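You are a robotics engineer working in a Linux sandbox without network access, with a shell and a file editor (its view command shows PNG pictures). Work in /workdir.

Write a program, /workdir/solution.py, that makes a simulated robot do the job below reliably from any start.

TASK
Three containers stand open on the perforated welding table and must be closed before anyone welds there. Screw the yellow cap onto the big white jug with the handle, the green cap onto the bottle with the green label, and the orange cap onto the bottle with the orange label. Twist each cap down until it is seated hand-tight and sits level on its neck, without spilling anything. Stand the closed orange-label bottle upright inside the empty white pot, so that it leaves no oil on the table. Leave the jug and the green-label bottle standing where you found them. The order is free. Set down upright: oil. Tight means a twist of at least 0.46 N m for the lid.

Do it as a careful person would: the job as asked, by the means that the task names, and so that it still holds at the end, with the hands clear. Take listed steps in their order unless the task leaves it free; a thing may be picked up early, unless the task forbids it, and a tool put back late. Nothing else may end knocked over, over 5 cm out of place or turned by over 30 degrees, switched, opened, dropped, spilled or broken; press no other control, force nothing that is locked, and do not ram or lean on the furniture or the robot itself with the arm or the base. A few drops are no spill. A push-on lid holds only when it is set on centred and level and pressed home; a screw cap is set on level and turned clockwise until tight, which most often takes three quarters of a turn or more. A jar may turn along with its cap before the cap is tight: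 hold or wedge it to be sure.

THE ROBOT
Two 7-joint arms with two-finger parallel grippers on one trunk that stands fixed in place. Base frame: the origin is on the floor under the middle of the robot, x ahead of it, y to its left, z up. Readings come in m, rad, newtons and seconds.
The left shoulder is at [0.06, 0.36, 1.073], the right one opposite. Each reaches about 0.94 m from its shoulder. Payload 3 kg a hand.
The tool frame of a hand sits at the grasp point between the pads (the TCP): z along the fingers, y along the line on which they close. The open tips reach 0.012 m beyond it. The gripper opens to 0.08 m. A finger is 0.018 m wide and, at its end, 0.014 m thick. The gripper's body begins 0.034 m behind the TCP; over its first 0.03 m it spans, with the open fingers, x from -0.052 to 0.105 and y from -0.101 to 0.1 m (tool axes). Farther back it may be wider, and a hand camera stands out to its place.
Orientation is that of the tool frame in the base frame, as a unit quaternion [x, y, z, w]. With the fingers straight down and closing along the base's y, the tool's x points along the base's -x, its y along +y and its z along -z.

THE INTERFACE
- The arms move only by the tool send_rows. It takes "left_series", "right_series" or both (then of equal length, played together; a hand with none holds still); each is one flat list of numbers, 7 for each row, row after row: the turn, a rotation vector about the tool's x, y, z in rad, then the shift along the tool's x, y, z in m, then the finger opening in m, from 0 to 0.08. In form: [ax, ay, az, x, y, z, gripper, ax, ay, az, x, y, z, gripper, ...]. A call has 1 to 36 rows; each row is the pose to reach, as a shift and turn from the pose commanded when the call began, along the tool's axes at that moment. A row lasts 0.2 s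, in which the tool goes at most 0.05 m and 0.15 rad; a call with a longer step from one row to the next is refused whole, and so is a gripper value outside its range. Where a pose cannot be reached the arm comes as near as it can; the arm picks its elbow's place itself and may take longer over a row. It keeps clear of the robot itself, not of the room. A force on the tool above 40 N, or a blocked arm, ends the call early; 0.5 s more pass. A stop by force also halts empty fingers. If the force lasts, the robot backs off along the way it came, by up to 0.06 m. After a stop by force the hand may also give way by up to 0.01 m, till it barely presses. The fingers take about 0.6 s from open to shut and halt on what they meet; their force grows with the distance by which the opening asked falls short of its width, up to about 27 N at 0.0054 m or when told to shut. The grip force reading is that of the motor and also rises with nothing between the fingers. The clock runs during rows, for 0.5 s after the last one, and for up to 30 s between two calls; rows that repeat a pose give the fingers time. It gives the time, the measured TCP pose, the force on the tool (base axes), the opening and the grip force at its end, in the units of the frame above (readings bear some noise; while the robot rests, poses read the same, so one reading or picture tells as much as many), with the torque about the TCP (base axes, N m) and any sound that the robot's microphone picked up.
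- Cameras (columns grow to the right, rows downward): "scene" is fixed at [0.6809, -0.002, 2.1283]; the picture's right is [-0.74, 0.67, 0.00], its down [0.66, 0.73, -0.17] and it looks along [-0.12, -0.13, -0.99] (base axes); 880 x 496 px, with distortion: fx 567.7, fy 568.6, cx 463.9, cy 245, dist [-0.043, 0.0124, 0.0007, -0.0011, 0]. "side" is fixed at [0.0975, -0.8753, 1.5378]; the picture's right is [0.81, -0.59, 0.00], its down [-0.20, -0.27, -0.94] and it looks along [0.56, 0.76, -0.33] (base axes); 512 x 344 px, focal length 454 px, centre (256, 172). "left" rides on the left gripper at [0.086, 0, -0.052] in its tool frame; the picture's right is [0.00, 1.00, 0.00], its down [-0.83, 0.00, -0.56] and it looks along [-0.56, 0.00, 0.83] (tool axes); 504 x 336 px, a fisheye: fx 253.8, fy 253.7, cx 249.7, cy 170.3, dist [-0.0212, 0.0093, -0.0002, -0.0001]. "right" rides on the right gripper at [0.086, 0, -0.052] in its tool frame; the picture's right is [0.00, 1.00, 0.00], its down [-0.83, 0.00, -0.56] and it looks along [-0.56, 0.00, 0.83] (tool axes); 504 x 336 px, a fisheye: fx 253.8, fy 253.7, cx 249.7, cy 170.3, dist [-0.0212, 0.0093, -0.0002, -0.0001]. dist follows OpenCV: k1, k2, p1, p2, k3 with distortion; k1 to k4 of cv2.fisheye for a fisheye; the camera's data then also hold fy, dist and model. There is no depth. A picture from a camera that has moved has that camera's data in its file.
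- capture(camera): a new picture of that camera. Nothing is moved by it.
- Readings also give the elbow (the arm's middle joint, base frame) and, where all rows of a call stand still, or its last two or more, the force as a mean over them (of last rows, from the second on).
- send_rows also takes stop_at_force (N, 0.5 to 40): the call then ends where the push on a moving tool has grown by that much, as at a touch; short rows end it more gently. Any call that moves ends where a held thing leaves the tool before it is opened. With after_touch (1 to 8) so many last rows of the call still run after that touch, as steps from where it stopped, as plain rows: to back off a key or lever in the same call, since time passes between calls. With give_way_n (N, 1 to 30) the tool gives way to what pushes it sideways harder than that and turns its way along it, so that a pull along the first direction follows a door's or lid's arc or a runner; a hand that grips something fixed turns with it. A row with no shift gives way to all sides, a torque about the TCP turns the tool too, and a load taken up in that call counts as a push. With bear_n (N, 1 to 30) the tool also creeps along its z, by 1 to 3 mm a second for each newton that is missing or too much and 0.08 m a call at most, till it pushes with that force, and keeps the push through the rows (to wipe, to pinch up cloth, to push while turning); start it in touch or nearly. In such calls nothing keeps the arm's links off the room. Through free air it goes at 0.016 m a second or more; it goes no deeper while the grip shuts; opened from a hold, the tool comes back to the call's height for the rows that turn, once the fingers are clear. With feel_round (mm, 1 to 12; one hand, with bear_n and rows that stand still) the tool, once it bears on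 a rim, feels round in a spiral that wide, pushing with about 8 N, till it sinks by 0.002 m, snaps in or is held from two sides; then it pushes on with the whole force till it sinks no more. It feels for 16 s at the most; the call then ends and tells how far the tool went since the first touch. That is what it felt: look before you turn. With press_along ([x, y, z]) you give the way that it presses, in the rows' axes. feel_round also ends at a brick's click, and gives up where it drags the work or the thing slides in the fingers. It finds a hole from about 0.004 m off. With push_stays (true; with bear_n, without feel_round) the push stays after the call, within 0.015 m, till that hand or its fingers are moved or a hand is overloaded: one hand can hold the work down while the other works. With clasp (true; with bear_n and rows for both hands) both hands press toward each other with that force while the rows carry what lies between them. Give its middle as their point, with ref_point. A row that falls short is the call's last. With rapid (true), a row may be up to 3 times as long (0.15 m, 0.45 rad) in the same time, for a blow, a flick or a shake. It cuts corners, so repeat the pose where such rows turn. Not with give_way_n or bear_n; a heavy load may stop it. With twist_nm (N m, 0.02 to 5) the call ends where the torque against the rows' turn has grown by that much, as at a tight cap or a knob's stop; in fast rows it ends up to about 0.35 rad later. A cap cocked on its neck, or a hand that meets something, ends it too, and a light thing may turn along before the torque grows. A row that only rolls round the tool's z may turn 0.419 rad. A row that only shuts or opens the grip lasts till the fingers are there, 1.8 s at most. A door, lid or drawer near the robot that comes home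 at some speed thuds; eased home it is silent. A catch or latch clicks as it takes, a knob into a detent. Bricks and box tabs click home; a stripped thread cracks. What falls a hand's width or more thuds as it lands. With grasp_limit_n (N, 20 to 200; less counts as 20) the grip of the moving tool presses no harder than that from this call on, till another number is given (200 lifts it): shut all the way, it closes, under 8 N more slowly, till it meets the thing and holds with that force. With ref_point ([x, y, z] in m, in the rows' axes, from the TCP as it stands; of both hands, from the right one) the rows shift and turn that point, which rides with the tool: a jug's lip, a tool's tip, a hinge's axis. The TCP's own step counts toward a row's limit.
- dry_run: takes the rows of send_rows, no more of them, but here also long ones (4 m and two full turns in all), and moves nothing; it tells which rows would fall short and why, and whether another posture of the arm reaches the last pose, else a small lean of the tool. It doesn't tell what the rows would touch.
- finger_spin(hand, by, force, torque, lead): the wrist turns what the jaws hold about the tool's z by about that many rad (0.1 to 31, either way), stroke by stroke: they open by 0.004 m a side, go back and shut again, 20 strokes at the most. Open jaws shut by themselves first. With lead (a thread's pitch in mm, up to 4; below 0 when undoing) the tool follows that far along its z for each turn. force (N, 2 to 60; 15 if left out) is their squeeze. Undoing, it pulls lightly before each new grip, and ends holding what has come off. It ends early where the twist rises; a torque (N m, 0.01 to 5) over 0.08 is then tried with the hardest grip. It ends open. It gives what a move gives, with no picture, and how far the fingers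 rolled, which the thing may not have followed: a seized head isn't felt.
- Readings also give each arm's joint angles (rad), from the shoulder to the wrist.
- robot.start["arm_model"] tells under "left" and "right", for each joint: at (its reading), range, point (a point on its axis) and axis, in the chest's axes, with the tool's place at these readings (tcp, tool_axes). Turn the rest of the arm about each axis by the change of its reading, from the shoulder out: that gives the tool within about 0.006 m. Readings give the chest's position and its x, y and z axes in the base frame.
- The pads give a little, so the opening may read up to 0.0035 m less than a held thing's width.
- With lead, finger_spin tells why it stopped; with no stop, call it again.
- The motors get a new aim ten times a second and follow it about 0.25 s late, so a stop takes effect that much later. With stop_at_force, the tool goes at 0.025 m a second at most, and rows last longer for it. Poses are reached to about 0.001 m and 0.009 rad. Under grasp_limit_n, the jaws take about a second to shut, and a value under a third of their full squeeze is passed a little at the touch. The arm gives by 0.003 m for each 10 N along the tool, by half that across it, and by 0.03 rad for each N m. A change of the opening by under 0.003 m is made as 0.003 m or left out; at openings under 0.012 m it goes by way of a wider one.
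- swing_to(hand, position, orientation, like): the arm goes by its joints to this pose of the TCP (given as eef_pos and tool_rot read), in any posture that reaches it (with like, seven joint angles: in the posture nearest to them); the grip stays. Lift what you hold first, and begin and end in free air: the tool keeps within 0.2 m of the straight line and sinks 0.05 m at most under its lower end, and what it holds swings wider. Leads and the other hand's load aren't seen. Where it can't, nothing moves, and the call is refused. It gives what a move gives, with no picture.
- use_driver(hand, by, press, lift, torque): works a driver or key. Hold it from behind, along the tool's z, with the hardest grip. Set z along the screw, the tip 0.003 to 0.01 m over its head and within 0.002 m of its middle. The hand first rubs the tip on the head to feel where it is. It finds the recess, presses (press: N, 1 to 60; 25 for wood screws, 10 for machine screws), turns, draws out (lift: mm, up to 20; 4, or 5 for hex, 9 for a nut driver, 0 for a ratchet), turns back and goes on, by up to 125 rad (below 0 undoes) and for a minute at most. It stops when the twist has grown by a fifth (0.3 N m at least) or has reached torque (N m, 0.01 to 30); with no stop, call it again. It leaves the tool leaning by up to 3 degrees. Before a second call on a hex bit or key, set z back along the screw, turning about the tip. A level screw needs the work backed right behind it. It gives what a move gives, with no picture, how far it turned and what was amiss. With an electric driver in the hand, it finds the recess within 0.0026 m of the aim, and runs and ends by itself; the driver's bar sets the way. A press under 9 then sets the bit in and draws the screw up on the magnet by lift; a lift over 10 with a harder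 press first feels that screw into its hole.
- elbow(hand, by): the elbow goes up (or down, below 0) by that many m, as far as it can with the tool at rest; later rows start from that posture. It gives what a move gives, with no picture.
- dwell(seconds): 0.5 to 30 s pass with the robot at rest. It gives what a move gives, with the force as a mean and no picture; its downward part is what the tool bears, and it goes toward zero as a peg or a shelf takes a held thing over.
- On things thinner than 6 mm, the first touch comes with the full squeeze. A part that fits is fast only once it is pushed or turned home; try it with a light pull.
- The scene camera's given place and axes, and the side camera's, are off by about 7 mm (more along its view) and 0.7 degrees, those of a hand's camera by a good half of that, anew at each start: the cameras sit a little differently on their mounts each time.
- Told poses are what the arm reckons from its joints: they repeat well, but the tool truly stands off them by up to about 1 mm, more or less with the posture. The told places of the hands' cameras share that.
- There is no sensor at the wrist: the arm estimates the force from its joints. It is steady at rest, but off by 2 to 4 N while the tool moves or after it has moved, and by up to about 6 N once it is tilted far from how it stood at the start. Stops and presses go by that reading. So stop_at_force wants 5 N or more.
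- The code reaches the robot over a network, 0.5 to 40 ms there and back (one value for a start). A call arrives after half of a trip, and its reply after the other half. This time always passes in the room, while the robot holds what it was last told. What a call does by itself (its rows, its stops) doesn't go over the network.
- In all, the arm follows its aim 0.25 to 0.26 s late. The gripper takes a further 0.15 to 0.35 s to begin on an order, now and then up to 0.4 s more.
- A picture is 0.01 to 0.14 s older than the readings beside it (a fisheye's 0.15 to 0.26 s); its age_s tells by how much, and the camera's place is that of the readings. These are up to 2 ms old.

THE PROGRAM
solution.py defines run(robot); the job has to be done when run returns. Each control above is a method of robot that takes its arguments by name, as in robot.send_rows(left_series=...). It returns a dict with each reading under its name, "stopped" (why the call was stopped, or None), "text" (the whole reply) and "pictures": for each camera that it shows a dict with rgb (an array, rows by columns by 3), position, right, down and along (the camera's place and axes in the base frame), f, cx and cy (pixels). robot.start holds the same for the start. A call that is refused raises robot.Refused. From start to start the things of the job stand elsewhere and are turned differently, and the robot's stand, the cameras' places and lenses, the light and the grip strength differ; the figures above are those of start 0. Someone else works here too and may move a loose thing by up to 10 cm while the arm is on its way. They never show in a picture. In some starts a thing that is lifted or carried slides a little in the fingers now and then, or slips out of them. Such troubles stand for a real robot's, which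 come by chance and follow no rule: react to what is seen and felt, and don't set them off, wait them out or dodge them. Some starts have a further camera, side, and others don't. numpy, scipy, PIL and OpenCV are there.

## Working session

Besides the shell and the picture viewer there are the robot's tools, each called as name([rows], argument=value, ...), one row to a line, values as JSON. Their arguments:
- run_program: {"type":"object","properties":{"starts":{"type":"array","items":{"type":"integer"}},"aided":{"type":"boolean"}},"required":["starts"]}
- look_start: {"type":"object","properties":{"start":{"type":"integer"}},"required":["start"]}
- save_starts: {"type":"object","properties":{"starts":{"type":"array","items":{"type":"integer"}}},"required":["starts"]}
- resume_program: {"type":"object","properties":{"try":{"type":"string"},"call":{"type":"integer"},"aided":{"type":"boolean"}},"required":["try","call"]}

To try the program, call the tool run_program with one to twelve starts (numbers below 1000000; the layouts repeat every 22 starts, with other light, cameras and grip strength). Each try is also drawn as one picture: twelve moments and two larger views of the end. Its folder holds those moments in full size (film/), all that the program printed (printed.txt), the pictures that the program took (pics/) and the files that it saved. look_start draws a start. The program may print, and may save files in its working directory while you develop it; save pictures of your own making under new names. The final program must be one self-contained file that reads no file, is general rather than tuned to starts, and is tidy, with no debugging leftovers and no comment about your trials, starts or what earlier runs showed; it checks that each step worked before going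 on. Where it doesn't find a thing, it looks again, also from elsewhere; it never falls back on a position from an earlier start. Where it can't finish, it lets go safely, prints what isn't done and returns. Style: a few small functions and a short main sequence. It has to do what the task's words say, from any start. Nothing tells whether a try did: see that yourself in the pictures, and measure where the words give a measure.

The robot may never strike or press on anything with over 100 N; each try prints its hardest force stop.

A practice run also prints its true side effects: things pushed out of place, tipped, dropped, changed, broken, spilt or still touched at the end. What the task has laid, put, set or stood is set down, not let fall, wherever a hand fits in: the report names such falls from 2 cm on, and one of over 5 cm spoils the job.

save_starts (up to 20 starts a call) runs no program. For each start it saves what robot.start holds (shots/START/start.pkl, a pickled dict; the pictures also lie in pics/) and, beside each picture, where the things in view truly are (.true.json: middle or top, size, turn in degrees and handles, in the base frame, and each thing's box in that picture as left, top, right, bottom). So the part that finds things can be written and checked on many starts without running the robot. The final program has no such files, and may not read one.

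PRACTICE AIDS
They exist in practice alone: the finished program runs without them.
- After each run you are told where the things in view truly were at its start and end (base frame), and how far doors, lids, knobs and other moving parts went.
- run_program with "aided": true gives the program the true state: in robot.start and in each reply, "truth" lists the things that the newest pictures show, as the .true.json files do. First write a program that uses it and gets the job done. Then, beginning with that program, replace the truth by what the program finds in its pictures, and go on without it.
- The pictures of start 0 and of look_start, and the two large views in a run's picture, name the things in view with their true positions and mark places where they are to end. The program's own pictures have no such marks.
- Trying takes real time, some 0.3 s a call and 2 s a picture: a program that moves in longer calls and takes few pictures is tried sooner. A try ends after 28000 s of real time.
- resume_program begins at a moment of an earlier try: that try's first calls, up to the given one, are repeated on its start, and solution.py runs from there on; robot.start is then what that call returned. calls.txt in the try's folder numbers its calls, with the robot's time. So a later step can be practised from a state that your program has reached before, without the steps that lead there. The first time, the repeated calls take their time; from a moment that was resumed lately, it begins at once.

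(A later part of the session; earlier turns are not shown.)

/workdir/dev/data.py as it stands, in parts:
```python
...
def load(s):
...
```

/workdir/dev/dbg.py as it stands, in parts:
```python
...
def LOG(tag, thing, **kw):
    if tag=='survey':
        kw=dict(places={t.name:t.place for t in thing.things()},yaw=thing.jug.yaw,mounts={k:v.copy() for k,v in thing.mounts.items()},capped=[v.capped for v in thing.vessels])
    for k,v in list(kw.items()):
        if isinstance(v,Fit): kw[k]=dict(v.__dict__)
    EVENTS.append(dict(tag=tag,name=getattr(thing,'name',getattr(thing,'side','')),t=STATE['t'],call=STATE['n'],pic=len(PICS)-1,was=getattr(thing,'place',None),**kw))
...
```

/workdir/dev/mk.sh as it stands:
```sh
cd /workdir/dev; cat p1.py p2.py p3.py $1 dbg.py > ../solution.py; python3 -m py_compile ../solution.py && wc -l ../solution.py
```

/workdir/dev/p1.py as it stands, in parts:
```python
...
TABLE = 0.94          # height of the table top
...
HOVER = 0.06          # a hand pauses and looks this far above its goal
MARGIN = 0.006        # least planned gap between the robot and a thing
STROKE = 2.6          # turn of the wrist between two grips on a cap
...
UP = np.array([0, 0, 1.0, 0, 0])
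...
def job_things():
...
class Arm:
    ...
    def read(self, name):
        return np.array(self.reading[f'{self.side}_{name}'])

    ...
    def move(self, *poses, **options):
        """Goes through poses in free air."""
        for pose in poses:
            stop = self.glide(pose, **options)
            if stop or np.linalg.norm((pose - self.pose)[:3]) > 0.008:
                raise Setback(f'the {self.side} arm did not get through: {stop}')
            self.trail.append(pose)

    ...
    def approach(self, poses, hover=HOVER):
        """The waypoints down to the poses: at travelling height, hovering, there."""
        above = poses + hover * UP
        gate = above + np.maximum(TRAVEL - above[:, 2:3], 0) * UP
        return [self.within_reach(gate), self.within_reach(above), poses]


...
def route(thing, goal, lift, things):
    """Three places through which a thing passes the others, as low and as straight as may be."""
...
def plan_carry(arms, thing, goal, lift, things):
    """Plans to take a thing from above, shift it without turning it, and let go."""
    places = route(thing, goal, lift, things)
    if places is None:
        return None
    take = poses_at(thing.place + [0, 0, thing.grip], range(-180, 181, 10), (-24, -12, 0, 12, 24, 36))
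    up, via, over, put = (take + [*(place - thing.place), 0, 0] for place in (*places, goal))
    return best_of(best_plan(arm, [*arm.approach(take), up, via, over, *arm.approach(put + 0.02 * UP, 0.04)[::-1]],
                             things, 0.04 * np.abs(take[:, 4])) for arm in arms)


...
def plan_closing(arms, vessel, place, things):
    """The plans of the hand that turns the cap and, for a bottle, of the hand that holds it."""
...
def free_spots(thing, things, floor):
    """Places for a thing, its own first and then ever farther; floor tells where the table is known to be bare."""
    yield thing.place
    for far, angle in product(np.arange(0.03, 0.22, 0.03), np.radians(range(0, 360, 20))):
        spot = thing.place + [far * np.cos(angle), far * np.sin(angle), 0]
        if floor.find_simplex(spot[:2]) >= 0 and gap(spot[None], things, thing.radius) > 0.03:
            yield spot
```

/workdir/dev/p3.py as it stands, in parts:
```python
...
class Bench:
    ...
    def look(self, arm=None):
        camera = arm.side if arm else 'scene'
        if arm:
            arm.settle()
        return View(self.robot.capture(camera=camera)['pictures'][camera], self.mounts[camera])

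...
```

```bash
cd /workdir/dev; cat p3.py; cat dbg.py; cat rep.py
```

```text
# ---------------------------------------------------------------- the bench

FIELD = np.array([0.6, -0.07, TABLE]), (0.3, 0.66)    # middle and reach of the table within the arms' range
LOOKOUTS = np.array([[[0.54, 0.44, 1.39, -1.4, -0.3], [0.58, 0.26, 1.36, -0.2, -0.1], [0.56, 0.02, 1.33, 1.2, -0.45]],
                     [[0.66, 0.46, 1.36, -0.8, -0.3], [0.66, 0.1, 1.35, -0.5, -0.2], [0.48, 0.14, 1.36, -0.1, -0.35]]])


class Bench:
    """The robot, and what it knows of the things on the table."""

    def __init__(self, robot):
        self.robot, self.arms = robot, [Arm(robot, 'left'), Arm(robot, 'right')]
        self.jug, self.oil, self.coolant, self.pot = job_things()
        self.vessels = [self.jug, self.oil, self.coolant]
        self.mounts = {camera: np.zeros(6) for camera in ('scene', 'left', 'right')}
        self.sightings, self.floor = [], None

    def things(self):
        return [*(vessel.cap for vessel in self.vessels if not vessel.capped), self.pot, *self.vessels[::-1]]

    def others(self, *some):
        return [thing for thing in self.things() if thing not in some and thing.place is not None]

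    def look(self, arm=None):
        camera = arm.side if arm else 'scene'
        if arm:
            arm.settle()
        return View(self.robot.capture(camera=camera)['pictures'][camera], self.mounts[camera])

    def tour(self, lookouts):
        views = [self.look()]
        for arm in self.arms:
            views.append(self.look(arm))
            for pose in lookouts * [1, arm.sign, 1, arm.sign, 1]:
                arm.move(pose)
                views.append(self.look(arm))
            arm.go_home()
        return views

    def find(self, thing, views):
        """Looks for a thing all over the table, and notes where at least two views show it."""
        place, score = search(views, thing, *FIELD, 0.003)
        spot, middle, seen = object(), [0, 0, thing.top[:, 1].mean()], []
        for view in views:
            if view.shows(place + middle):
                fit = locate(view, thing, place, 0.01 if view.mount.any() else 0.03)
                if fit.share > 0.5:
                    seen.append(sighting(view, spot, fit.place + middle))
        LOG('find', thing, score=score, n=len(seen), place=place)
        thing.place = None
        if len(seen) > 1 and score > (0.45 if len(thing.top) > 1 else 0.22):
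            self.sightings += seen
            thing.place = np.array([*calibrate(self.sightings)[spot], TABLE])

    def survey(self):
        """Finds every thing anew; if one is missing, it looks from other places too."""
        views = []
        for lookouts in LOOKOUTS:
            views += self.tour(lookouts)
            for vessel in self.vessels:
                vessel.capped = True
                LOG('capped', vessel, on=search(views, vessel, *FIELD, 0.003)[1], off=search(views, vessel.cap, *FIELD, 0.003)[1])
                vessel.capped = search(views, vessel, *FIELD, 0.003)[1] > search(views, vessel.cap, *FIELD, 0.003)[1]
                vessel.tight &= vessel.capped
            for thing in self.things():
                self.find(thing, views)
            if self.others() == self.things():
                break
        if self.jug.place is not None:
            self.jug.yaw = box_yaw(views, self.jug)
        if self.floor is None and len(self.others()) > 2:
            self.floor = Delaunay([thing.place[:2] for thing in self.others()], qhull_options='QJ')
        LOG('survey', self)


def sight(view, thing):
    """Measures a thing from close by; tells how a pose must shift to follow it."""
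    fit = locate(view, thing, thing.place, 0.02)
    LOG('sight', thing, fit=fit)
    shift, thing.place = fit.place - thing.place, fit.place
    if fit.share < 0.4 or np.linalg.norm(shift) > 0.013:
        raise Setback(f'the {thing.name} is not where it was')
    return np.r_[shift, 0, 0]


# ---------------------------------------------------------------- steps

STEP = 0.12           # turn of the wrist between two readings of the torque
NUDGES = 0.001 * np.array([[0, 0], [0, 0], [1, 0], [-1, 0], [0, 1], [0, -1], [2, 0], [-2, 0]])


def fetch(bench, thing, goal, lift):
    """Takes a thing from above and brings it over a goal. Gives the arm, and the poses there and away."""
    plan = plan_carry(bench.arms, thing, goal, lift, bench.others(thing))
    if not plan:
        raise Setback(f'there is no free way to carry the {thing.name}')
    arm, (gate, hover, take, up, via, over, put, away, leave) = plan.arm, plan.path
    LOG('fetch', thing, arm=arm.side, pose=np.degrees(take[3:]))
    arm.opening = thing.width + 0.02
    arm.move(gate, hover)
    shift = sight(bench.look(arm), thing)
    arm.move(take + shift + 0.028 * UP)
    arm.move(take + shift, stop_at_force=8)
    arm.take(thing.width)
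    arm.taken_at = arm.trail[-1] = arm.pose
    arm.move(up + shift, via, over)
    return arm, put - 0.02 * UP, [leave, away]


def leave(arm, way_out):
    """Lets go of a thing that stands, and goes home."""
    if not arm.holds():
        raise Setback(f'something slipped out of the {arm.side} hand')
    arm.let_go()
    arm.trail = [*way_out, arm.pose + 0.025 * UP]
    arm.withdraw()


def carry(bench, bottle, goal, lift):
    arm, put, way_out = fetch(bench, bottle, goal, lift)
    if lift > 0.05: bench.look(arm); bench.look(); bench.look(bench.arms[arm.sign > 0])
    high = arm.lower(put)
    LOG('lowered', bottle, high=high)
    if high > 0.011:
        raise Setback(f'the {bottle.name} did not come down all the way')
    leave(arm, way_out)
    bottle.place = goal


def seating_pose(view, arm, cap, goal):
    """The pose that brings the cap level to a goal, however it has slid between the fingers."""
    turn, middle = attitude(arm.pose), [0, 0, cap.top[:, 1].mean()]
    carried = (turn * attitude(arm.taken_at).inv()).apply(cap.place + middle - arm.taken_at[:3])
    hinge = turn.apply([0, 1, 0])
    fit = trace(view, cap, arm.pose[:3] + carried - middle, hinge)
    LOG('inhand', cap, fit=fit, slide=fit.place - (arm.pose[:3] + carried - middle))
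    if fit.share < 0.35:
        raise Setback(f'the {cap.name} sits badly in the fingers')
    offset = Rotation.from_rotvec(-fit.tilt * hinge).apply(arm.pose[:3] - fit.place - middle)
    return np.r_[goal + middle + offset, arm.pose[3], arm.pose[4] + fit.tilt]


def put_cap_on(bench, vessel):
    """Sets the cap on the neck; where it meets the rim, it is lifted and aimed anew."""
    seat = [0, 0, vessel.seat]
    arm, _, way_out = fetch(bench, vessel.cap, vessel.place + seat, HOVER)
    for nudge in NUDGES:
        view = bench.look(arm)
        sight(view, vessel)
        aside = Rotation.from_euler('z', arm.pose[3]).apply([*nudge, 0])
        pose = seating_pose(view, arm, vessel.cap, vessel.place + seat + aside)
        arm.move(pose + 0.024 * UP)
        high = arm.lower(pose)
        LOG('lowered', vessel.cap, high=high, miss=(arm.pose - pose)[:2], force=arm.read('contact_force'))
        if high < 0.003:
            leave(arm, way_out)
            vessel.capped = True
            return
        arm.move(pose + 0.024 * UP, pose + HOVER * UP)
    raise Setback(f'the {vessel.cap.name} does not go onto the neck')


def hold_bottle(bench, plan, bottle):
    arm, (lookout, hover, pose) = plan.arm, plan.path
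    arm.move(lookout)
    shift = sight(bench.look(arm), bottle)
    arm.move(hover + shift)
    arm.move(pose + shift + 0.125 * UP, pose + shift + 0.075 * UP, pace=0.02)
    arm.move(pose + shift, stop_at_force=8)
    arm.take(2 * bottle.radius - 0.002)
    LOG('hold', bottle, arm=arm.side, width=arm.read('gripper_width'), force=arm.read('contact_force'))


def reach_cap(bench, plan, vessel):
    """Brings the open fingers round the cap on a vessel; gives that pose."""
    arm, (gate, hover, pose, _) = plan.arm, plan.path
    arm.opening = vessel.width + 0.016
    arm.move(gate, hover)
    sight(bench.look(arm), vessel)
    pose = np.r_[vessel.place + [0, 0, vessel.seat + vessel.cap.grip - 0.002], pose[3:]]
    arm.move(pose + 0.028 * UP)
    arm.move(pose, stop_at_force=8)
    return pose


def turn_a_step(arm, **options):
    """Turns the hand clockwise by a step; tells the torque on it."""
    if arm.send([[0, 0, STEP, 0, 0, 0]], **options):
        raise Setback(f'the {arm.side} hand was stopped while it turned')
    return arm.read('wrist_torque')[2]


def is_tight(twists):
    """Whether the twist has risen well above what is asked, or has stayed about there."""
    return np.mean(twists[-3:]) > 0.52 or np.mean(twists[-6:]) > 0.44


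def screw_down(arm, pose, width, push):
    """Turns the cap, stroke by stroke and bearing down on it, till it is tight."""
    idle, twists = np.mean([turn_a_step(arm) for _ in range(8)]), [0] * 6
    for _ in range(3):
        arm.glide(pose + 0.002 * UP)
        arm.glide(pose)
        arm.take(width)
        arm.send(np.zeros((12, 6)), bear_n=push)
        for _ in range(int(STROKE / STEP)):
            twists.append(turn_a_step(arm, bear_n=push) - idle)
            if is_tight(twists):
                break
        LOG('stroke', arm, idle=idle, twists=twists[6:], force=arm.read('contact_force'), grip=arm.read('grasp_force'), dz=arm.pose[2] - pose[2])
        arm.send([[0, 0, 0, 0, 0, -0.0004 * push]])
        arm.let_go()
        if is_tight(twists):
            return
    raise Setback('the cap does not get tight')


def tighten(bench, vessel):
    """A bottle is held by the other hand meanwhile; the jug is pressed onto the table."""
    plans = plan_closing(bench.arms, vessel, vessel.place, bench.others(vessel))
    if not plans:
        raise Setback(f'the {vessel.name} is out of reach')
    twist, hold = plans
    if hold:
        hold_bottle(bench, hold, vessel)
    screw_down(twist.arm, reach_cap(bench, twist, vessel), vessel.width, 8 if hold else 25)
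    vessel.tight = True
    for plan in filter(None, plans):
        plan.arm.withdraw()


def turned_by(jug):
    return (jug.yaw - jug.was_yaw + np.pi / 2) % np.pi - np.pi / 2


def turn_back(bench, jug):
    """Undoes the turn that the jug made along with its cap."""
    plans = plan_closing(bench.arms, jug, jug.place, bench.others(jug))
    if not plans:
        raise Setback('the jug is out of reach')
    arm, pose = plans[0].arm, reach_cap(bench, plans[0], jug)
    arm.move(pose - [0, 0, 0, STROKE / 2, 0])
    arm.take(jug.width)
    arm.glide(arm.pose - [0, 0, 0, turned_by(jug), 0])
    arm.withdraw()


def bring_within_reach(bench, vessel):
    """Shifts a bottle that the two hands cannot work on where it stands."""
    others = bench.others(vessel)
    for spot in free_spots(vessel, others, bench.floor):
        if plan_closing(bench.arms, vessel, spot, others):
            if spot is vessel.place:
                return
            if vessel.collar and plan_carry(bench.arms, vessel, spot, 0.012, others):
                if vessel.was_at is None:
                    vessel.was_at = vessel.place
                return carry(bench, vessel, spot, 0.012)
    raise Setback(f'there is no place within reach to close the {vessel.name}')


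def shortcoming(bench, vessel):
    """What is still amiss with a vessel, if anything."""
    if vessel.place is None:
        return 'was not found'
    if not vessel.tight:
        return 'is not tightly closed'
    if vessel is bench.oil and (bench.pot.place is None or np.linalg.norm(vessel.place - bench.pot.place) > 0.025):
        return 'is not in the pot'
    if vessel is bench.coolant and vessel.was_at is not None and np.linalg.norm(vessel.place - vessel.was_at) > 0.015:
        return 'is not back in its place'
    if vessel is bench.jug and abs(turned_by(vessel)) > 0.33:
        return 'is turned'
    return None


def work_on(bench, vessel):
    """Does what is left to do with a vessel."""
    for thing in vessel, vessel.cap, bench.pot:
        if thing in bench.things() and thing.place is None and (thing is not bench.pot or vessel is bench.oil and vessel.tight):
            raise Setback(f'the {thing.name} was not found')
    if not vessel.tight:
        bring_within_reach(bench, vessel)
        if not vessel.capped:
            put_cap_on(bench, vessel)
            vessel.was_yaw = vessel.yaw
        tighten(bench, vessel)
    if shortcoming(bench, vessel):
        if vessel is bench.jug:
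            turn_back(bench, vessel)
        elif vessel is bench.coolant:
            carry(bench, vessel, vessel.was_at, 0.012)
        elif bench.pot.place is not None:
            carry(bench, vessel, bench.pot.place + [0, 0, 0.004], 0.095)


def run(robot):
    bench = Bench(robot)
    tries = dict.fromkeys(bench.vessels, 0)
    for arm in bench.arms:
        arm.go_home()
    for _ in range(16):
        try:
            bench.survey()
            pending = [vessel for vessel in bench.vessels if shortcoming(bench, vessel) and tries[vessel] < 4]
            if not pending:
                break
            vessel = min(pending, key=tries.get)
            tries[vessel] += 1
            work_on(bench, vessel)
        except (Setback, robot.Refused) as setback:
            print('Setback:', setback)
            for arm in sorted(bench.arms, key=lambda arm: -arm.pose[2]):
                arm.withdraw()
    for vessel in bench.vessels:
        if shortcoming(bench, vessel):
            print(f'Not done: the {vessel.name} {shortcoming(bench, vessel)}.')


# ================================================================ development wrapper
import pickle, traceback, time
EVENTS=[]; PICS=[]; STATE={'t':0,'n':0}
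def LOG(tag, thing, **kw):
    if tag=='survey':
        kw=dict(places={t.name:t.place for t in thing.things()},yaw=thing.jug.yaw,mounts={k:v.copy() for k,v in thing.mounts.items()},capped=[v.capped for v in thing.vessels])
    for k,v in list(kw.items()):
        if isinstance(v,Fit): kw[k]=dict(v.__dict__)
    EVENTS.append(dict(tag=tag,name=getattr(thing,'name',getattr(thing,'side','')),t=STATE['t'],call=STATE['n'],pic=len(PICS)-1,was=getattr(thing,'place',None),**kw))
class Spy:
    def __init__(s,robot): s.r=robot
    def __getattr__(s,k):
        f=getattr(s.r,k)
        if k in('start','Refused'): return f
        def call(**kw):
            r=f(**kw); STATE['n']+=1; STATE['t']=r.get('time_s',STATE['t'])
            if k=='capture':
                p=dict(r['pictures'][kw['camera']]); p['jpg']=cv2.imencode('.png',p.pop('rgb'))[1]
                PICS.append(dict(cam=kw['camera'],pic=p,truth=r.get('truth'),read=STATE.get('read'),t=STATE['t']))
            else: STATE['read']={a:b for a,b in r.items() if a.startswith(('left_','right_'))}
            t=r.get('text',''); i=t.lower().find('sound')
            if r.get('stopped') and kw.get('stop_at_force')!=6 or i>=0:
                side='left' if 'left_series' in kw else 'right'
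                LOG('stop',None,why=r.get('stopped'),pos=r.get(side+'_eef_pos'),force=r.get(side+'_contact_force'),sound=t[i:i+80] if i>=0 else '')
            return r
        return call
job=run
def run(robot):
    try: (globals().get('experiment') or job)(Spy(robot))
    except Exception: print(traceback.format_exc()[-900:])
    print('t',STATE['t'],'cpu',round(time.process_time()))
    pickle.dump(dict(events=EVENTS,pics=PICS,start={k:v for k,v in robot.start.items() if k!='pictures'}),open('log.pkl','wb'))
import pickle,sys,glob,numpy as np,os
np.set_printoptions(precision=1,suppress=True,floatmode='fixed',linewidth=220)
def short(n): return {'orange-label bottle':'oil','green-label bottle':'cool'}.get(n,n.replace(' cap','C'))
def report(f,tags=None):
    D=pickle.load(open(f+'/log.pkl','rb')); print('==',os.path.basename(f),open(f+'/printed.txt').read().strip().replace('\n',' | ')[:900])
    line=''
    for e in D['events']:
        t=e['tag']; n=short(e['name'])
        if tags and t not in tags: continue
        if t=='capped': line+=f" {n} {e['on']:.2f}/{e['off']:.2f}"; continue
        if t=='find': line+=f" |{n} {e['score']:.2f} {e['n']}"; continue
        h=f"{e['t']:4.0f} c{e['call']} p{e['pic']} {t} {n}"
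        if t=='survey': print(h,line,'yaw %.0f'%np.degrees(e['yaw'])); line=''
        elif t=='sight': f_=e['fit']; print(h,(f_['place']-e['was'])[:2]*1000,'sh %.2f sw %.1f'%(f_['share'],f_['swell']*1000))
        elif t=='inhand': f_=e['fit']; print(h,e['slide']*1000,'tilt %.1f sh %.2f sw %.1f'%(np.degrees(f_['tilt']),f_['share'],f_['swell']*1000))
        elif t=='lowered': print(h,'high %.1f'%(e['high']*1000),e.get('miss',0)*1000,e.get('force',''))
        elif t=='stroke': print(h,'idle %.2f grip %.0f dz %.1f'%(e['idle'],e['grip'],e['dz']*1000),e['force'],len(e['twists']),'mean %.2f'%np.mean(e['twists'][:21]),' '.join('%.0f'%(100*x) for x in e['twists'][-12:]))
        else: print(h,{k:(np.round(v,4).tolist() if isinstance(v,(np.ndarray,float)) else v) for k,v in e.items() if k not in('tag','name','t','call','pic','was')})
if __name__=='__main__':
    for f in sorted(glob.glob('/workdir/runs/'+sys.argv[1])): report(f,sys.argv[2:])
```

```bash
cd /workdir/dev; python3 rep.py '025*'; ls ../runs | tail -5; cat data.py off.py tp.py
```

```text
== 025_start0 Setback: there is no free way to carry the yellow cap | Setback: there is no free way to carry the yellow cap | Setback: there is no free way to carry the yellow cap | Setback: there is no free way to carry the yellow cap | Not done: the jug is not tightly closed. | t 641.1 cpu 50
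  36 c28 p8 survey   jug 0.32/0.90 oil 0.31/0.89 cool 0.15/0.88 |yellowC 0.90 8 |orangeC 0.95 9 |greenC 0.94 9 |pot 0.67 7 |cool 0.36 5 |oil 0.39 2 |jug 0.49 4 yaw 44
  82 c59 p17 survey   jug 0.33/0.95 oil 0.31/0.96 cool 0.16/0.94 |yellowC 0.95 8 |orangeC 0.96 9 |greenC 0.94 9 |pot 0.69 7 |cool 0.36 5 |oil 0.39 2 |jug 0.49 4 yaw 44
  82 c59 p17 fetch oil {'arm': 'right', 'pose': [20.0, 12.0]}
  97 c63 p18 sight oil [-0.6 -1.5] sh 0.92 sw -0.1
 107 c71 p18 lowered oil high 0.4 0 
 115 c77 p18 fetch orangeC {'arm': 'right', 'pose': [30.0, 0.0]}
 120 c81 p19 sight orangeC [-0.1 -1.1] sh 0.73 sw 0.1
 129 c89 p20 sight oil [0.7 0.0] sh 0.81 sw 0.3
 129 c89 p20 inhand orangeC [ 0.1 -0.1 -0.5] tilt -0.6 sh 0.55 sw 0.2
 134 c92 p20 lowered orangeC high -0.1 [ 0.0 -0.3] [ 0.1 -0.9 -0.9]
 148 c102 p21 sight oil [-0.7 -0.2] sh 0.91 sw 0.4
 157 c107 p21 hold oil {'arm': 'left', 'width': 0.0694, 'force': [-0.2, 3.4, 4.1]}
 164 c111 p22 sight oil [ 0.1 -0.6] sh 0.83 sw 0.2
 196 c146 p22 stroke right idle 0.23 grip 27 dz -2.0 [-1.9  1.1  7.3] 21 mean 0.08 6 2 15 5 6 -0 14 12 -6 18 4 5
 223 c173 p22 stroke right idle 0.23 grip 27 dz -1.7 [-4.3 -1.1  7.9] 41 mean 0.08 -9 -10 10 1 -1 -9 1 3 30 45 50 88
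 251 c190 p22 fetch oil {'arm': 'right', 'pose': [40.0, 36.0]}
 256 c194 p23 sight oil [-0.3  0.4] sh 0.73 sw 0.1
 278 c208 p26 lowered oil high -0.3 0 
 321 c241 p35 survey   jug 0.32/0.94 oil 0.86/0.58 cool 0.16/0.94 |yellowC 0.94 8 |greenC 0.94 9 |pot 0.58 7 |cool 0.37 5 |oil 0.86 6 |jug 0.49 4 yaw 44
 321 c241 p35 fetch greenC {'arm': 'left', 'pose': [-40.0, 0.0]}
 335 c245 p36 sight greenC [-0.1  1.6] sh 0.73 sw 0.1
 344 c253 p37 sight cool [0.3 1.4] sh 0.90 sw 0.2
 344 c253 p37 inhand greenC [1.4 1.7 0.3] tilt 0.1 sh 0.68 sw -0.1
 348 c256 p37 lowered greenC high 9.2 [ 0.7 -0.2] [1.3 0.2 1.2]
 350 c260 p38 sight cool [-0.1  0.2] sh 0.87 sw 0.1
 350 c260 p38 inhand greenC [1.5 1.8 0.3] tilt -0.1 sh 0.71 sw -0.1
 355 c263 p38 lowered greenC high 0.2 [0.0 0.7] [1.0 2.0 0.4]
 369 c272 p39 sight cool [ 0.4 -0.8] sh 0.91 sw 0.3
 380 c277 p39 hold cool {'arm': 'left', 'width': 0.0759, 'force': [0.3, 3.3, 4.5]}
 387 c282 p40 sight cool [-0.3 -1.0] sh 0.88 sw 0.1
 419 c317 p40 stroke right idle 0.25 grip 27 dz -1.4 [-0.9 -2.1  6.2] 21 mean -0.03 1 2 -8 -6 -4 -17 5 -6 -17 7 21 2
 446 c344 p40 stroke right idle 0.25 grip 25 dz -2.3 [1.4 1.0 6.9] 41 mean -0.03 4 -8 -22 -8 -11 -7 14 41 54 47 49 65
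 507 c386 p49 survey   jug 0.32/0.94 oil 0.86/0.58 cool 0.93/0.28 |yellowC 0.94 8 |pot 0.59 7 |cool 0.93 5 |oil 0.86 6 |jug 0.48 4 yaw 44
 554 c418 p58 survey   jug 0.32/0.93 oil 0.86/0.58 cool 0.93/0.28 |yellowC 0.93 8 |pot 0.58 7 |cool 0.93 5 |oil 0.86 6 |jug 0.50 4 yaw 44
 597 c449 p67 survey   jug 0.32/0.93 oil 0.86/0.58 cool 0.93/0.28 |yellowC 0.93 8 |pot 0.58 7 |cool 0.93 5 |oil 0.86 6 |jug 0.50 4 yaw 44
 641 c480 p76 survey   jug 0.32/0.94 oil 0.86/0.58 cool 0.92/0.28 |yellowC 0.94 8 |pot 0.58 7 |cool 0.92 5 |oil 0.86 6 |jug 0.50 4 yaw 44
== 025_start5 Setback: there is no free way to carry the yellow cap | Setback: the left arm did not get through: stopped in row 2 (left hand): the force on the tool changed by as much as was asked; the commanded pose now lies on the row's line, as far along as the tool got | Setback: there is no free way to carry the yellow cap | Setback: the left arm did not get through: stopped in row 2 (left hand): the force on the tool changed by as much as was asked; the commanded pose now lies on the row's line, as far along as the tool got | Setback: there is no free way to carry the yellow cap | Setback: there is no free way to carry the yellow cap | Not done: the jug is not tightly closed. | t 741.9 cpu 63
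  36 c28 p8 survey   jug 0.31/0.90 oil 0.29/0.86 cool 0.19/0.84 |yellowC 0.90 7 |orangeC 0.96 9 |greenC 0.95 9 |pot 0.60 7 |cool 0.34 5 |oil 0.45 5 |jug 0.52 4 yaw 48
  81 c59 p17 survey   jug 0.32/0.96 oil 0.28/0.96 cool 0.24/0.95 |yellowC 0.96 7 |orangeC 0.96 9 |greenC 0.95 9 |pot 0.63 7 |cool 0.35 5 |oil 0.44 5 |jug 0.52 4 yaw 48
  81 c59 p17 fetch oil {'arm': 'left', 'pose': [-40.0, 0.0]}
  95 c63 p18 sight oil [2.1 0.5] sh 0.94 sw -0.1
 105 c71 p18 lowered oil high -0.1 0 
 113 c77 p18 fetch orangeC {'arm': 'right', 'pose': [40.0, 12.0]}
 118 c81 p19 sight orangeC [0.1 0.6] sh 0.75 sw 0.1
 128 c89 p20 sight oil [-2.2  0.2] sh 0.90 sw 0.2
 128 c89 p20 inhand orangeC [-0.3  0.4  0.3] tilt -0.3 sh 0.67 sw -0.1
 133 c92 p20 lowered orangeC high 9.8 [0.7 0.3] [-1.3 -0.8  2.4]
 135 c96 p21 sight oil [-0.1 -0.3] sh 0.79 sw 0.2
 135 c96 p21 inhand orangeC [-0.3  0.4  0.4] tilt -0.2 sh 0.64 sw -0.1
 140 c99 p21 lowered orangeC high 0.3 [ 0.1 -0.4] [0.8 0.0 0.8]
 152 c108 p22 sight oil [-0.0 -0.7] sh 0.94 sw 0.4
 161 c113 p22 hold oil {'arm': 'right', 'width': 0.0693, 'force': [2.4, 2.7, 1.2]}
 166 c117 p23 sight oil [-0.8  0.6] sh 0.81 sw 0.2
 197 c152 p23 stroke left idle -0.11 grip 42 dz -1.3 [1.9 0.4 5.3] 21 mean 0.02 -10 7 5 7 2 27 -6 19 6 6 -5 3
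 222 c177 p23 stroke left idle -0.11 grip 42 dz -1.6 [ 3.7 -3.6  8.2] 39 mean 0.02 6 -3 -3 1 10 19 1 13 26 48 61 91
 247 c193 p23 fetch oil {'arm': 'left', 'pose': [-40.0, 12.0]}
 252 c197 p24 sight oil [ 2.3 -0.1] sh 0.81 sw 0.2
 272 c211 p27 lowered oil high -0.8 0 
 310 c243 p36 survey   jug 0.32/0.96 oil 0.85/0.56 cool 0.24/0.96 |yellowC 0.96 7 |greenC 0.96 9 |pot 0.61 7 |cool 0.36 5 |oil 0.85 5 |jug 0.52 4 yaw 48
 310 c243 p36 fetch greenC {'arm': 'right', 'pose': [30.0, 0.0]}
 322 c247 p37 sight greenC [0.2 0.6] sh 0.75 sw 0.1
 333 c255 p38 sight cool [0.2 0.6] sh 0.76 sw 0.3
 333 c255 p38 inhand greenC [-0.4  0.6 -0.0] tilt -0.0 sh 0.69 sw -0.0
 338 c258 p38 lowered greenC high 0.1 [ 0.1 -0.6] [-0.9  0.5 -1.0]
 352 c267 p39 sight cool [ 1.4 -1.9] sh 0.92 sw 0.3
 359 c271 p39 stop  {'why': "stopped in row 2 (left hand): the force on the tool changed by as much as was asked; the commanded pose now lies on the row's line, as far along as the tool got", 'pos': [0.5877, -0.0197, 1.0774], 'force': [0.5, -1.4, 1.0], 'sound': ''}
 406 c306 p48 survey   jug 0.32/0.96 oil 0.82/0.55 cool 0.89/0.12 |yellowC 0.96 7 |pot 0.62 7 |cool 0.89 5 |oil 0.82 5 |jug 0.52 4 yaw 48
 450 c337 p57 survey   jug 0.32/0.96 oil 0.84/0.55 cool 0.89/0.12 |yellowC 0.96 7 |pot 0.62 7 |cool 0.89 5 |oil 0.84 5 |jug 0.52 4 yaw 48
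 460 c340 p58 sight cool [ 1.5 -0.5] sh 0.93 sw 0.2
 467 c344 p58 stop  {'why': "stopped in row 2 (left hand): the force on the tool changed by as much as was asked; the commanded pose now lies on the row's line, as far along as the tool got", 'pos': [0.5883, -0.0193, 1.0775], 'force': [2.1, -2.6, 2.2], 'sound': ''}
 512 c379 p67 survey   jug 0.32/0.96 oil 0.84/0.55 cool 0.89/0.12 |yellowC 0.96 7 |pot 0.63 7 |cool 0.89 5 |oil 0.84 5 |jug 0.53 4 yaw 48
 556 c410 p76 survey   jug 0.32/0.96 oil 0.82/0.56 cool 0.89/0.12 |yellowC 0.96 7 |pot 0.63 7 |cool 0.89 5 |oil 0.82 5 |jug 0.53 4 yaw 48
 567 c413 p77 sight cool [1.7 0.3] sh 0.92 sw 0.2
 576 c418 p77 hold cool {'arm': 'left', 'width': 0.0757, 'force': [2.9, -2.8, 1.3]}
 583 c423 p78 sight cool [-2.8 -0.2] sh 0.78 sw 0.1
 614 c458 p78 stroke right idle 0.07 grip 42 dz -1.6 [-0.5 -0.6  7.2] 21 mean 0.03 -0 -4 20 9 28 19 -6 9 -8 19 -3 -9
 639 c482 p78 stroke right idle 0.07 grip 42 dz -1.0 [1.1 1.2 8.2] 38 mean 0.03 -7 -4 -0 7 9 12 -11 4 11 40 56 66
 698 c525 p87 survey   jug 0.32/0.95 oil 0.85/0.55 cool 0.89/0.12 |yellowC 0.95 7 |pot 0.63 7 |cool 0.89 5 |oil 0.85 5 |jug 0.52 4 yaw 48
 742 c556 p96 survey   jug 0.32/0.96 oil 0.85/0.55 cool 0.89/0.12 |yellowC 0.96 7 |pot 0.62 7 |cool 0.89 5 |oil 0.85 5 |jug 0.52 4 yaw 48
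024_start63
024_start64
024_start65
025_start0
025_start5
import pickle,glob,numpy as np
def load(s):
    f=[f for f in glob.glob(f'/workdir/runs/01[0-2]_start{s}/log.pkl')+sorted(glob.glob(f'/workdir/runs/02[0134]_start{s}/log.pkl'))][0] if isinstance(s,int) else s
    D=pickle.load(open(f,'rb')); T={}
    lids=set()
    for tr in [D['start']['truth']]+[l['truth'] for l in D['log'][:9]]:
        for t in tr or []:
            if t['name']=='lid': lids.add(tuple(t['centre']))
            elif t['name']=='grease remover jug': T['jug']=np.array(t['centre'][:2]); T['jugyaw']=np.radians(t['yaw'])
            elif t['name'].startswith('coolant'): T['green-label bottle']=np.array(t['centre'][:2])
            elif t['name'].startswith('gear'): T['orange-label bottle']=np.array(t['centre'][:2])
            elif t['name']=='drip pot': T['pot']=np.array(t.get('centre',t.get('top'))[:2])
    lids=sorted(lids,key=lambda c:c[1])
    y=[l for l in lids if l[2]>0.95]
    if y: g=np.array(y[0][:2])+[0.01,0.24]
    elif lids: g=np.array(lids[-1][:2])
    else: g=load(s%22)['T']['green cap']
    if isinstance(s,int) and s>=22: g=load(s%22)['T']['green cap']
    T['green cap']=g; T['orange cap']=g-[0,0.12]; T['yellow cap']=g-[0.01,0.24]
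    D['T']=T; D['nl']=len(lids)
    return D
# offline check of the survey on recorded pictures
import data,sys,time
exec(open('p1.py').read()+open('p2.py').read()+open('p3.py').read())
def LOG(tag,th,**kw):
    if tag=='capped': print('  %s on %.2f off %.2f'%(th.name[0],kw['on'],kw['off']),end='')
class R: pass
for s in map(int,sys.argv[1:]):
    D=data.load(s); T=D['T']; r=R(); r.start=D['start']; b=Bench(r); t0=time.time()
    b.tour=lambda lo:[View(l['pic'],b.mounts[l['cam']]) for l in D['log'][:9]]
    b.survey()
    print('\n',s,' '.join('%5.1f %5.1f |'%tuple((th.place[:2]-T[th.name])*1000) if th.place is not None else 'NONE' for th in b.things()),'yaw %.0f'%((np.degrees(b.jug.yaw-T['jugyaw'])+90)%180-90),'%.1fs'%(time.time()-t0))
import sys,time,data,numpy as np
from p1 import *
class R: pass
def setup(s,jit=None):
    D=data.load(s); T=D['T']; r=R(); r.start=D['start']
    arms=[Arm(r,'left'),Arm(r,'right')]
    jug,oil,cool,pot=job_things()
    for t,k in ((jug,'jug'),(oil,'orange bottle'),(cool,'green bottle'),(pot,'pot'),(jug.cap,'yellow cap'),(oil.cap,'orange cap'),(cool.cap,'green cap')): t.place=np.array([*T[k],TABLE])
    jug.yaw=T['jugyaw']
    return arms,jug,oil,cool,pot
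def d(p,i=2): return 'NONE' if not p else f'{p.arm.side[0]}{np.degrees(p.path[i,3]):.0f}/{np.degrees(p.path[i,4]):.0f}({p.merit*1000:.0f})'
def sim(arms,jug,oil,cool,pot):
    things=[jug,oil,cool,pot,jug.cap,oil.cap,cool.cap]; floor=Delaunay([t.place[:2] for t in things]); out=''
    for v in (jug,oil,cool):
        oth=lambda *ex:[t for t in things if t not in ex]
        home=v.place.copy()
        try: spot=work_spot(arms,v,oth(v),floor)
        except Setback: out+=' | NOSPOT'; continue
        out+=' |'
        if spot is not v.place: out+=f' mv{np.round((spot-home)[:2]*100).astype(int)} '+d(plan_carry(arms,v,spot,0.008,oth(v)))
        v.place=spot; goal=spot+[0,0,v.shape[-1][1]-0.01]
        # cap
        out+=' c:'+d(plan_carry(arms,v.cap,goal,HOVER,oth(v.cap))); v.cap.place=goal; things.remove(v.cap)
        tw,ho=plan_closing(arms,v,spot,oth(v)); out+=' t:'+d(tw)+(' h:'+d(ho) if ho else '')
        if v is oil: out+=' pot:'+d(plan_carry(arms,v,pot.place+[0,0,.004],0.095,oth(v))); v.place=pot.place.copy()
        else: v.place=home
    return out
if __name__=='__main__':
  for s in map(int,sys.argv[1:]):
    t0=time.time(); o=sim(*setup(s)); print(f'{s:2d}',o,f'{time.time()-t0:.0f}s',flush=True)
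```

```bash
cd /workdir/dev; cat > tp.py <<'EOF'
import sys,time,data,numpy as np
exec(open('p1.py').read())
class R: pass
def setup(s,jit=None):
    D=data.load(s); T=D['T']; r=R(); r.start=D['start']
    arms=[Arm(r,'left'),Arm(r,'right')]
    jug,oil,cool,pot=job_things()
    for t in (jug,oil,cool,pot,jug.cap,oil.cap,cool.cap): t.place=np.array([*T[t.name],TABLE])
    jug.yaw=T['jugyaw']
    return arms,jug,oil,cool,pot
def d(p,i=2): return 'NONE' if not p else f'{p.arm.side[0]}{np.degrees(p.path[i,3]):.0f}/{np.degrees(p.path[i,4]):.0f}({p.merit*1000:.0f})'
if __name__=='__main__':
  for s in map(int,sys.argv[1:]):
    arms,jug,oil,cool,pot=setup(s)
    things=[jug,oil,cool,pot,oil.cap,cool.cap]
    goal=jug.place+[0,0,jug.seat]
    print(s,route(jug.cap,goal,HOVER,things), d(plan_carry(arms,jug.cap,goal,HOVER,things)))
EOF
OMP_NUM_THREADS=1 python3 tp.py 0 5
```

```text
0 [[ 0.54       -0.24        1.2524    ]
 [ 0.57065385 -0.31516667  1.2524    ]
 [ 0.629      -0.417       1.2524    ]] NONE
5 [[ 0.49       -0.24        1.2524    ]
 [ 0.51865385 -0.35266667  1.2524    ]
 [ 0.575      -0.492       1.2524    ]] NONE
```

```bash
cd /workdir/dev; python3 - <<'EOF'
import re
s=open('p1.py').read()
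s=s.replace("MARGIN = 0.006 ","CLEAR = 0.027         # the fingers are clear of a thing this far above their grip\nMARGIN = 0.006 ")
s=s.replace("arm.approach(put + 0.02 * UP, 0.04)","arm.approach(put + CLEAR * UP, 0.035)")
open('p1.py','w').write(s)
s=open('p3.py').read()
s=s.replace("""    arm.move(take + shift + 0.028 * UP)
    arm.move(take + shift, stop_at_force=8)
""","""    arm.move(take + shift + CLEAR * UP)
    arm.move(take + shift, stop_at_force=12)
""")
s=s.replace("put - 0.02 * UP","put - CLEAR * UP").replace("arm.pose + 0.025 * UP]","arm.pose + CLEAR * UP]")
s=s.replace("""        arm.move(pose + 0.024 * UP)
        high""","""        arm.move(pose + CLEAR * UP, pose + (vessel.height - vessel.seat + 0.004) * UP)
        LOG('pre', vessel.cap, miss=(arm.pose - pose)[:2] * 1000)
        high""")
s=s.replace("arm.move(pose + 0.024 * UP, pose + HOVER * UP)","arm.move(pose + CLEAR * UP, pose + HOVER * UP)")
s=s.replace("arm.move(pose + shift, stop_at_force=8)","arm.move(pose + shift, stop_at_force=15)")
s=s.replace("""    arm.move(pose + 0.028 * UP)
    arm.move(pose, stop_at_force=8)""","""    arm.move(pose + CLEAR * UP)
    arm.move(pose, stop_at_force=12)""")
s=s.replace("    if lift > 0.05: bench.look(arm); bench.look(); bench.look(bench.arms[arm.sign > 0])\n","    if lift > 0.05: bench.look(arm); LOG('overpot', bench.pot)\n")
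open('p3.py','w').write(s)
EOF
cat >> tp.py <<'EOF'
EOF
cat > tp.py <<'EOF'
import sys,time,data,numpy as np
exec(open('p1.py').read())
class R: pass
def setup(s,jit=None):
    D=data.load(s); T=D['T']; r=R(); r.start=D['start']
    arms=[Arm(r,'left'),Arm(r,'right')]
    jug,oil,cool,pot=job_things()
    for t in (jug,oil,cool,pot,jug.cap,oil.cap,cool.cap): t.place=np.array([*T[t.name],TABLE])
    jug.yaw=T['jugyaw']
    return arms,jug,oil,cool,pot
def d(p,i=2): return 'NONE' if not p else f'{p.arm.side[0]}{np.degrees(p.path[i,3]):.0f}/{np.degrees(p.path[i,4]):.0f}({p.merit*1000:.0f})'
def sim(arms,jug,oil,cool,pot):
    things=[jug,oil,cool,pot,jug.cap,oil.cap,cool.cap]; floor=Delaunay([t.place[:2] for t in things]); out=''
    oth=lambda *ex:[t for t in things if t not in ex]
    for v in (jug,oil,cool):
        home=v.place.copy(); out+=' |'
        for spot in free_spots(v,oth(v),floor):
            if plan_closing(arms,v,spot,oth(v)):
                if spot is v.place: break
                p=v.collar and plan_carry(arms,v,spot,0.012,oth(v))
                if p: out+=f' mv{np.round((spot-home)[:2]*100).astype(int)} '+d(p); break
        else: out+=' NOSPOT'; continue
        v.place=spot
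        out+=' c:'+d(plan_carry(arms,v.cap,spot+[0,0,v.seat],HOVER,oth(v.cap))); things.remove(v.cap)
        tw,ho=plan_closing(arms,v,spot,oth(v)); out+=' t:'+d(tw)+(' h:'+d(ho) if ho else ''); v.tight=v.capped=True
        if v is oil: out+=' pot:'+d(plan_carry(arms,v,pot.place+[0,0,.004],0.095,oth(v))); v.place=pot.place.copy()
        elif spot is not home and np.any(spot!=home): out+=' back:'+d(plan_carry(arms,v,home,0.012,oth(v))); v.place=home
    return out
if __name__=='__main__':
  for s in map(int,sys.argv[1:]):
    t0=time.time(); o=sim(*setup(s)); print(f'{s:2d}',o,f'{time.time()-t0:.0f}s',flush=True)
EOF
export OMP_NUM_THREADS=1; python3 tp.py 0 1 2 3 4 5 6 7 8 9 10 > o1.txt & python3 tp.py 11 12 13 14 15 16 17 18 19 20 21 > o2.txt; wait; cat o1.txt o2.txt
```

```text
 0  | c:r0/0(11) t:r135/0(27) | mv[-11 -10] r20/12(1) c:r30/0(11) t:r150/0(11) h:l-165/-90(10) pot:r40/36(-2) | c:l-50/0(9) t:r165/0(25) h:l-150/-90(18) 4s
 1  | c:NONE t:r135/0(26) | c:r10/12(1) t:r60/0(15) h:l-165/-90(9) pot:l-20/24(10) | c:l-80/-24(-9) t:l90/0(27) h:r180/-90(15) 3s
 2  | c:r-10/0(11) t:r120/0(27) | mv[-6  0] r10/0(27) c:r20/0(12) t:r150/0(26) h:l-195/-90(-6) pot:r50/12(17) | c:r40/0(4) t:r165/0(25) h:l-150/-90(18) 5s
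 3  | c:r-20/0(11) t:r120/0(28) | c:r30/0(12) t:r165/0(26) h:l-150/-90(14) pot:l-30/0(29) | c:r50/24(-9) t:l75/0(21) h:r195/-90(-1) 3s
 4  | c:r-10/0(12) t:r135/0(29) | c:r30/0(11) t:r150/0(26) h:l-165/-90(11) pot:r50/12(17) | c:l-60/0(6) t:l75/0(22) h:r195/-90(6) 3s
 5  | c:r-10/0(11) t:r135/0(28) | mv[-2 -3] l-40/0(26) c:r40/12(1) t:l60/0(5) h:r-90/-90(-5) pot:l-40/12(20) | c:r30/0(2) t:r165/0(26) h:l-135/-90(19) 5s
 6  | c:r-20/0(10) t:r105/0(26) | c:r30/0(11) t:r150/0(23) h:l-180/-90(9) pot:l-20/24(11) | mv[-3  1] l-30/12(18) c:l-30/12(1) t:l75/0(21) h:r195/-90(-12) back:l-30/12(18) 5s
 7  | c:r-20/0(12) t:r135/0(29) | c:r20/0(13) t:r165/0(27) h:l-165/-90(12) pot:r60/0(25) | c:r80/24(-8) t:l75/0(27) h:r-45/-90(22) 4s
 8  | c:r0/0(9) t:r120/0(26) | c:r20/0(11) t:r60/0(20) h:l-180/-90(10) pot:l-20/24(11) | mv[-3  1] l-20/0(26) c:l-20/0(11) t:l75/0(24) h:r195/-90(10) back:l-20/0(26) 5s
 9  | c:r-10/0(9) t:r105/0(23) | mv[-6 -2] r30/24(9) c:r30/12(1) t:r150/0(22) h:l-195/-90(-14) pot:l-40/36(0) | mv[-2  3] l-30/12(18) c:l-30/12(1) t:l75/0(20) h:r180/-90(13) back:l-30/12(18) 6s
10  | c:r-10/12(-1) t:r105/0(22) | mv[-7  6] l-30/24(9) c:l-30/12(1) t:l75/0(20) h:r180/-90(-7) pot:l-30/24(9) | c:l-30/0(12) t:l90/0(26) h:r210/-90(7) 5s
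11  | c:r0/0(11) t:r150/0(28) | c:l-30/0(11) t:r165/0(21) h:l-135/-90(15) pot:l-10/0(28) | c:l-30/0(6) t:l105/0(28) h:r180/-90(14) 4s
12  | c:r0/0(10) t:r120/0(26) | c:r20/12(-5) t:r150/0(23) h:l-180/-90(9) pot:l-20/24(11) | mv[-6 -2] l-20/12(18) c:l-10/12(1) t:l75/0(22) h:r195/-90(-8) back:l-20/12(18) 5s
13  | c:r0/12(2) t:r150/0(29) | c:l-10/0(11) t:r180/0(24) h:l-135/-90(16) pot:l10/0(29) | mv[-8 -3] l-10/0(28) c:l-10/0(13) t:l90/0(26) h:r195/-90(12) back:l-10/0(26) 6s
14  | c:r-20/0(11) t:r120/0(28) | c:r30/0(13) t:r165/0(27) h:l-150/-90(15) pot:l0/0(28) | c:l-30/0(11) t:l75/0(25) h:r-75/-90(19) 4s
15  | c:r-20/0(9) t:r90/0(25) | mv[-14 -12] r30/12(1) c:r60/0(8) t:r165/0(11) h:l-165/-90(9) pot:r50/0(25) | c:r50/0(4) t:r165/0(25) h:l-150/-90(18) 5s
16  | c:r10/12(-3) t:r150/0(28) | mv[-2  3] r30/0(23) c:r70/0(10) t:l45/0(4) h:r150/-90(6) pot:l-50/12(20) | c:r70/0(10) t:l90/0(18) h:r165/-90(18) 4s
17  | c:r-10/0(11) t:r120/0(27) | c:r30/0(11) t:r165/0(26) h:l-165/-90(12) pot:l-20/12(20) | c:l-30/0(11) t:l75/0(25) h:r195/-90(12) 4s
18  | c:r0/0(9) t:r120/0(26) | c:r20/0(11) t:r165/0(25) h:l-150/-90(12) pot:l-10/12(20) | c:l-30/0(11) t:l75/0(23) h:r165/-90(16) 4s
19  | c:r-10/0(11) t:r135/0(28) | c:r30/0(11) t:r150/0(25) h:l-165/-90(-8) pot:l-20/24(11) | c:r40/0(11) t:r165/0(25) h:l-135/-90(19) 4s
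20  | c:r0/0(12) t:r150/0(29) | c:r40/0(11) t:r165/0(25) h:l-135/-90(15) pot:l0/0(30) | c:r70/0(1) t:l90/0(28) h:r-45/-90(20) 4s
21  | c:r-10/0(11) t:r135/0(28) | c:r30/0(11) t:r165/0(13) h:l-165/-90(-2) pot:l-30/24(9) | c:r30/0(8) t:r165/0(24) h:l-135/-90(19) 4s
```

```bash
cd /workdir/dev; sh mk.sh
```

```text
950 ../solution.py
```

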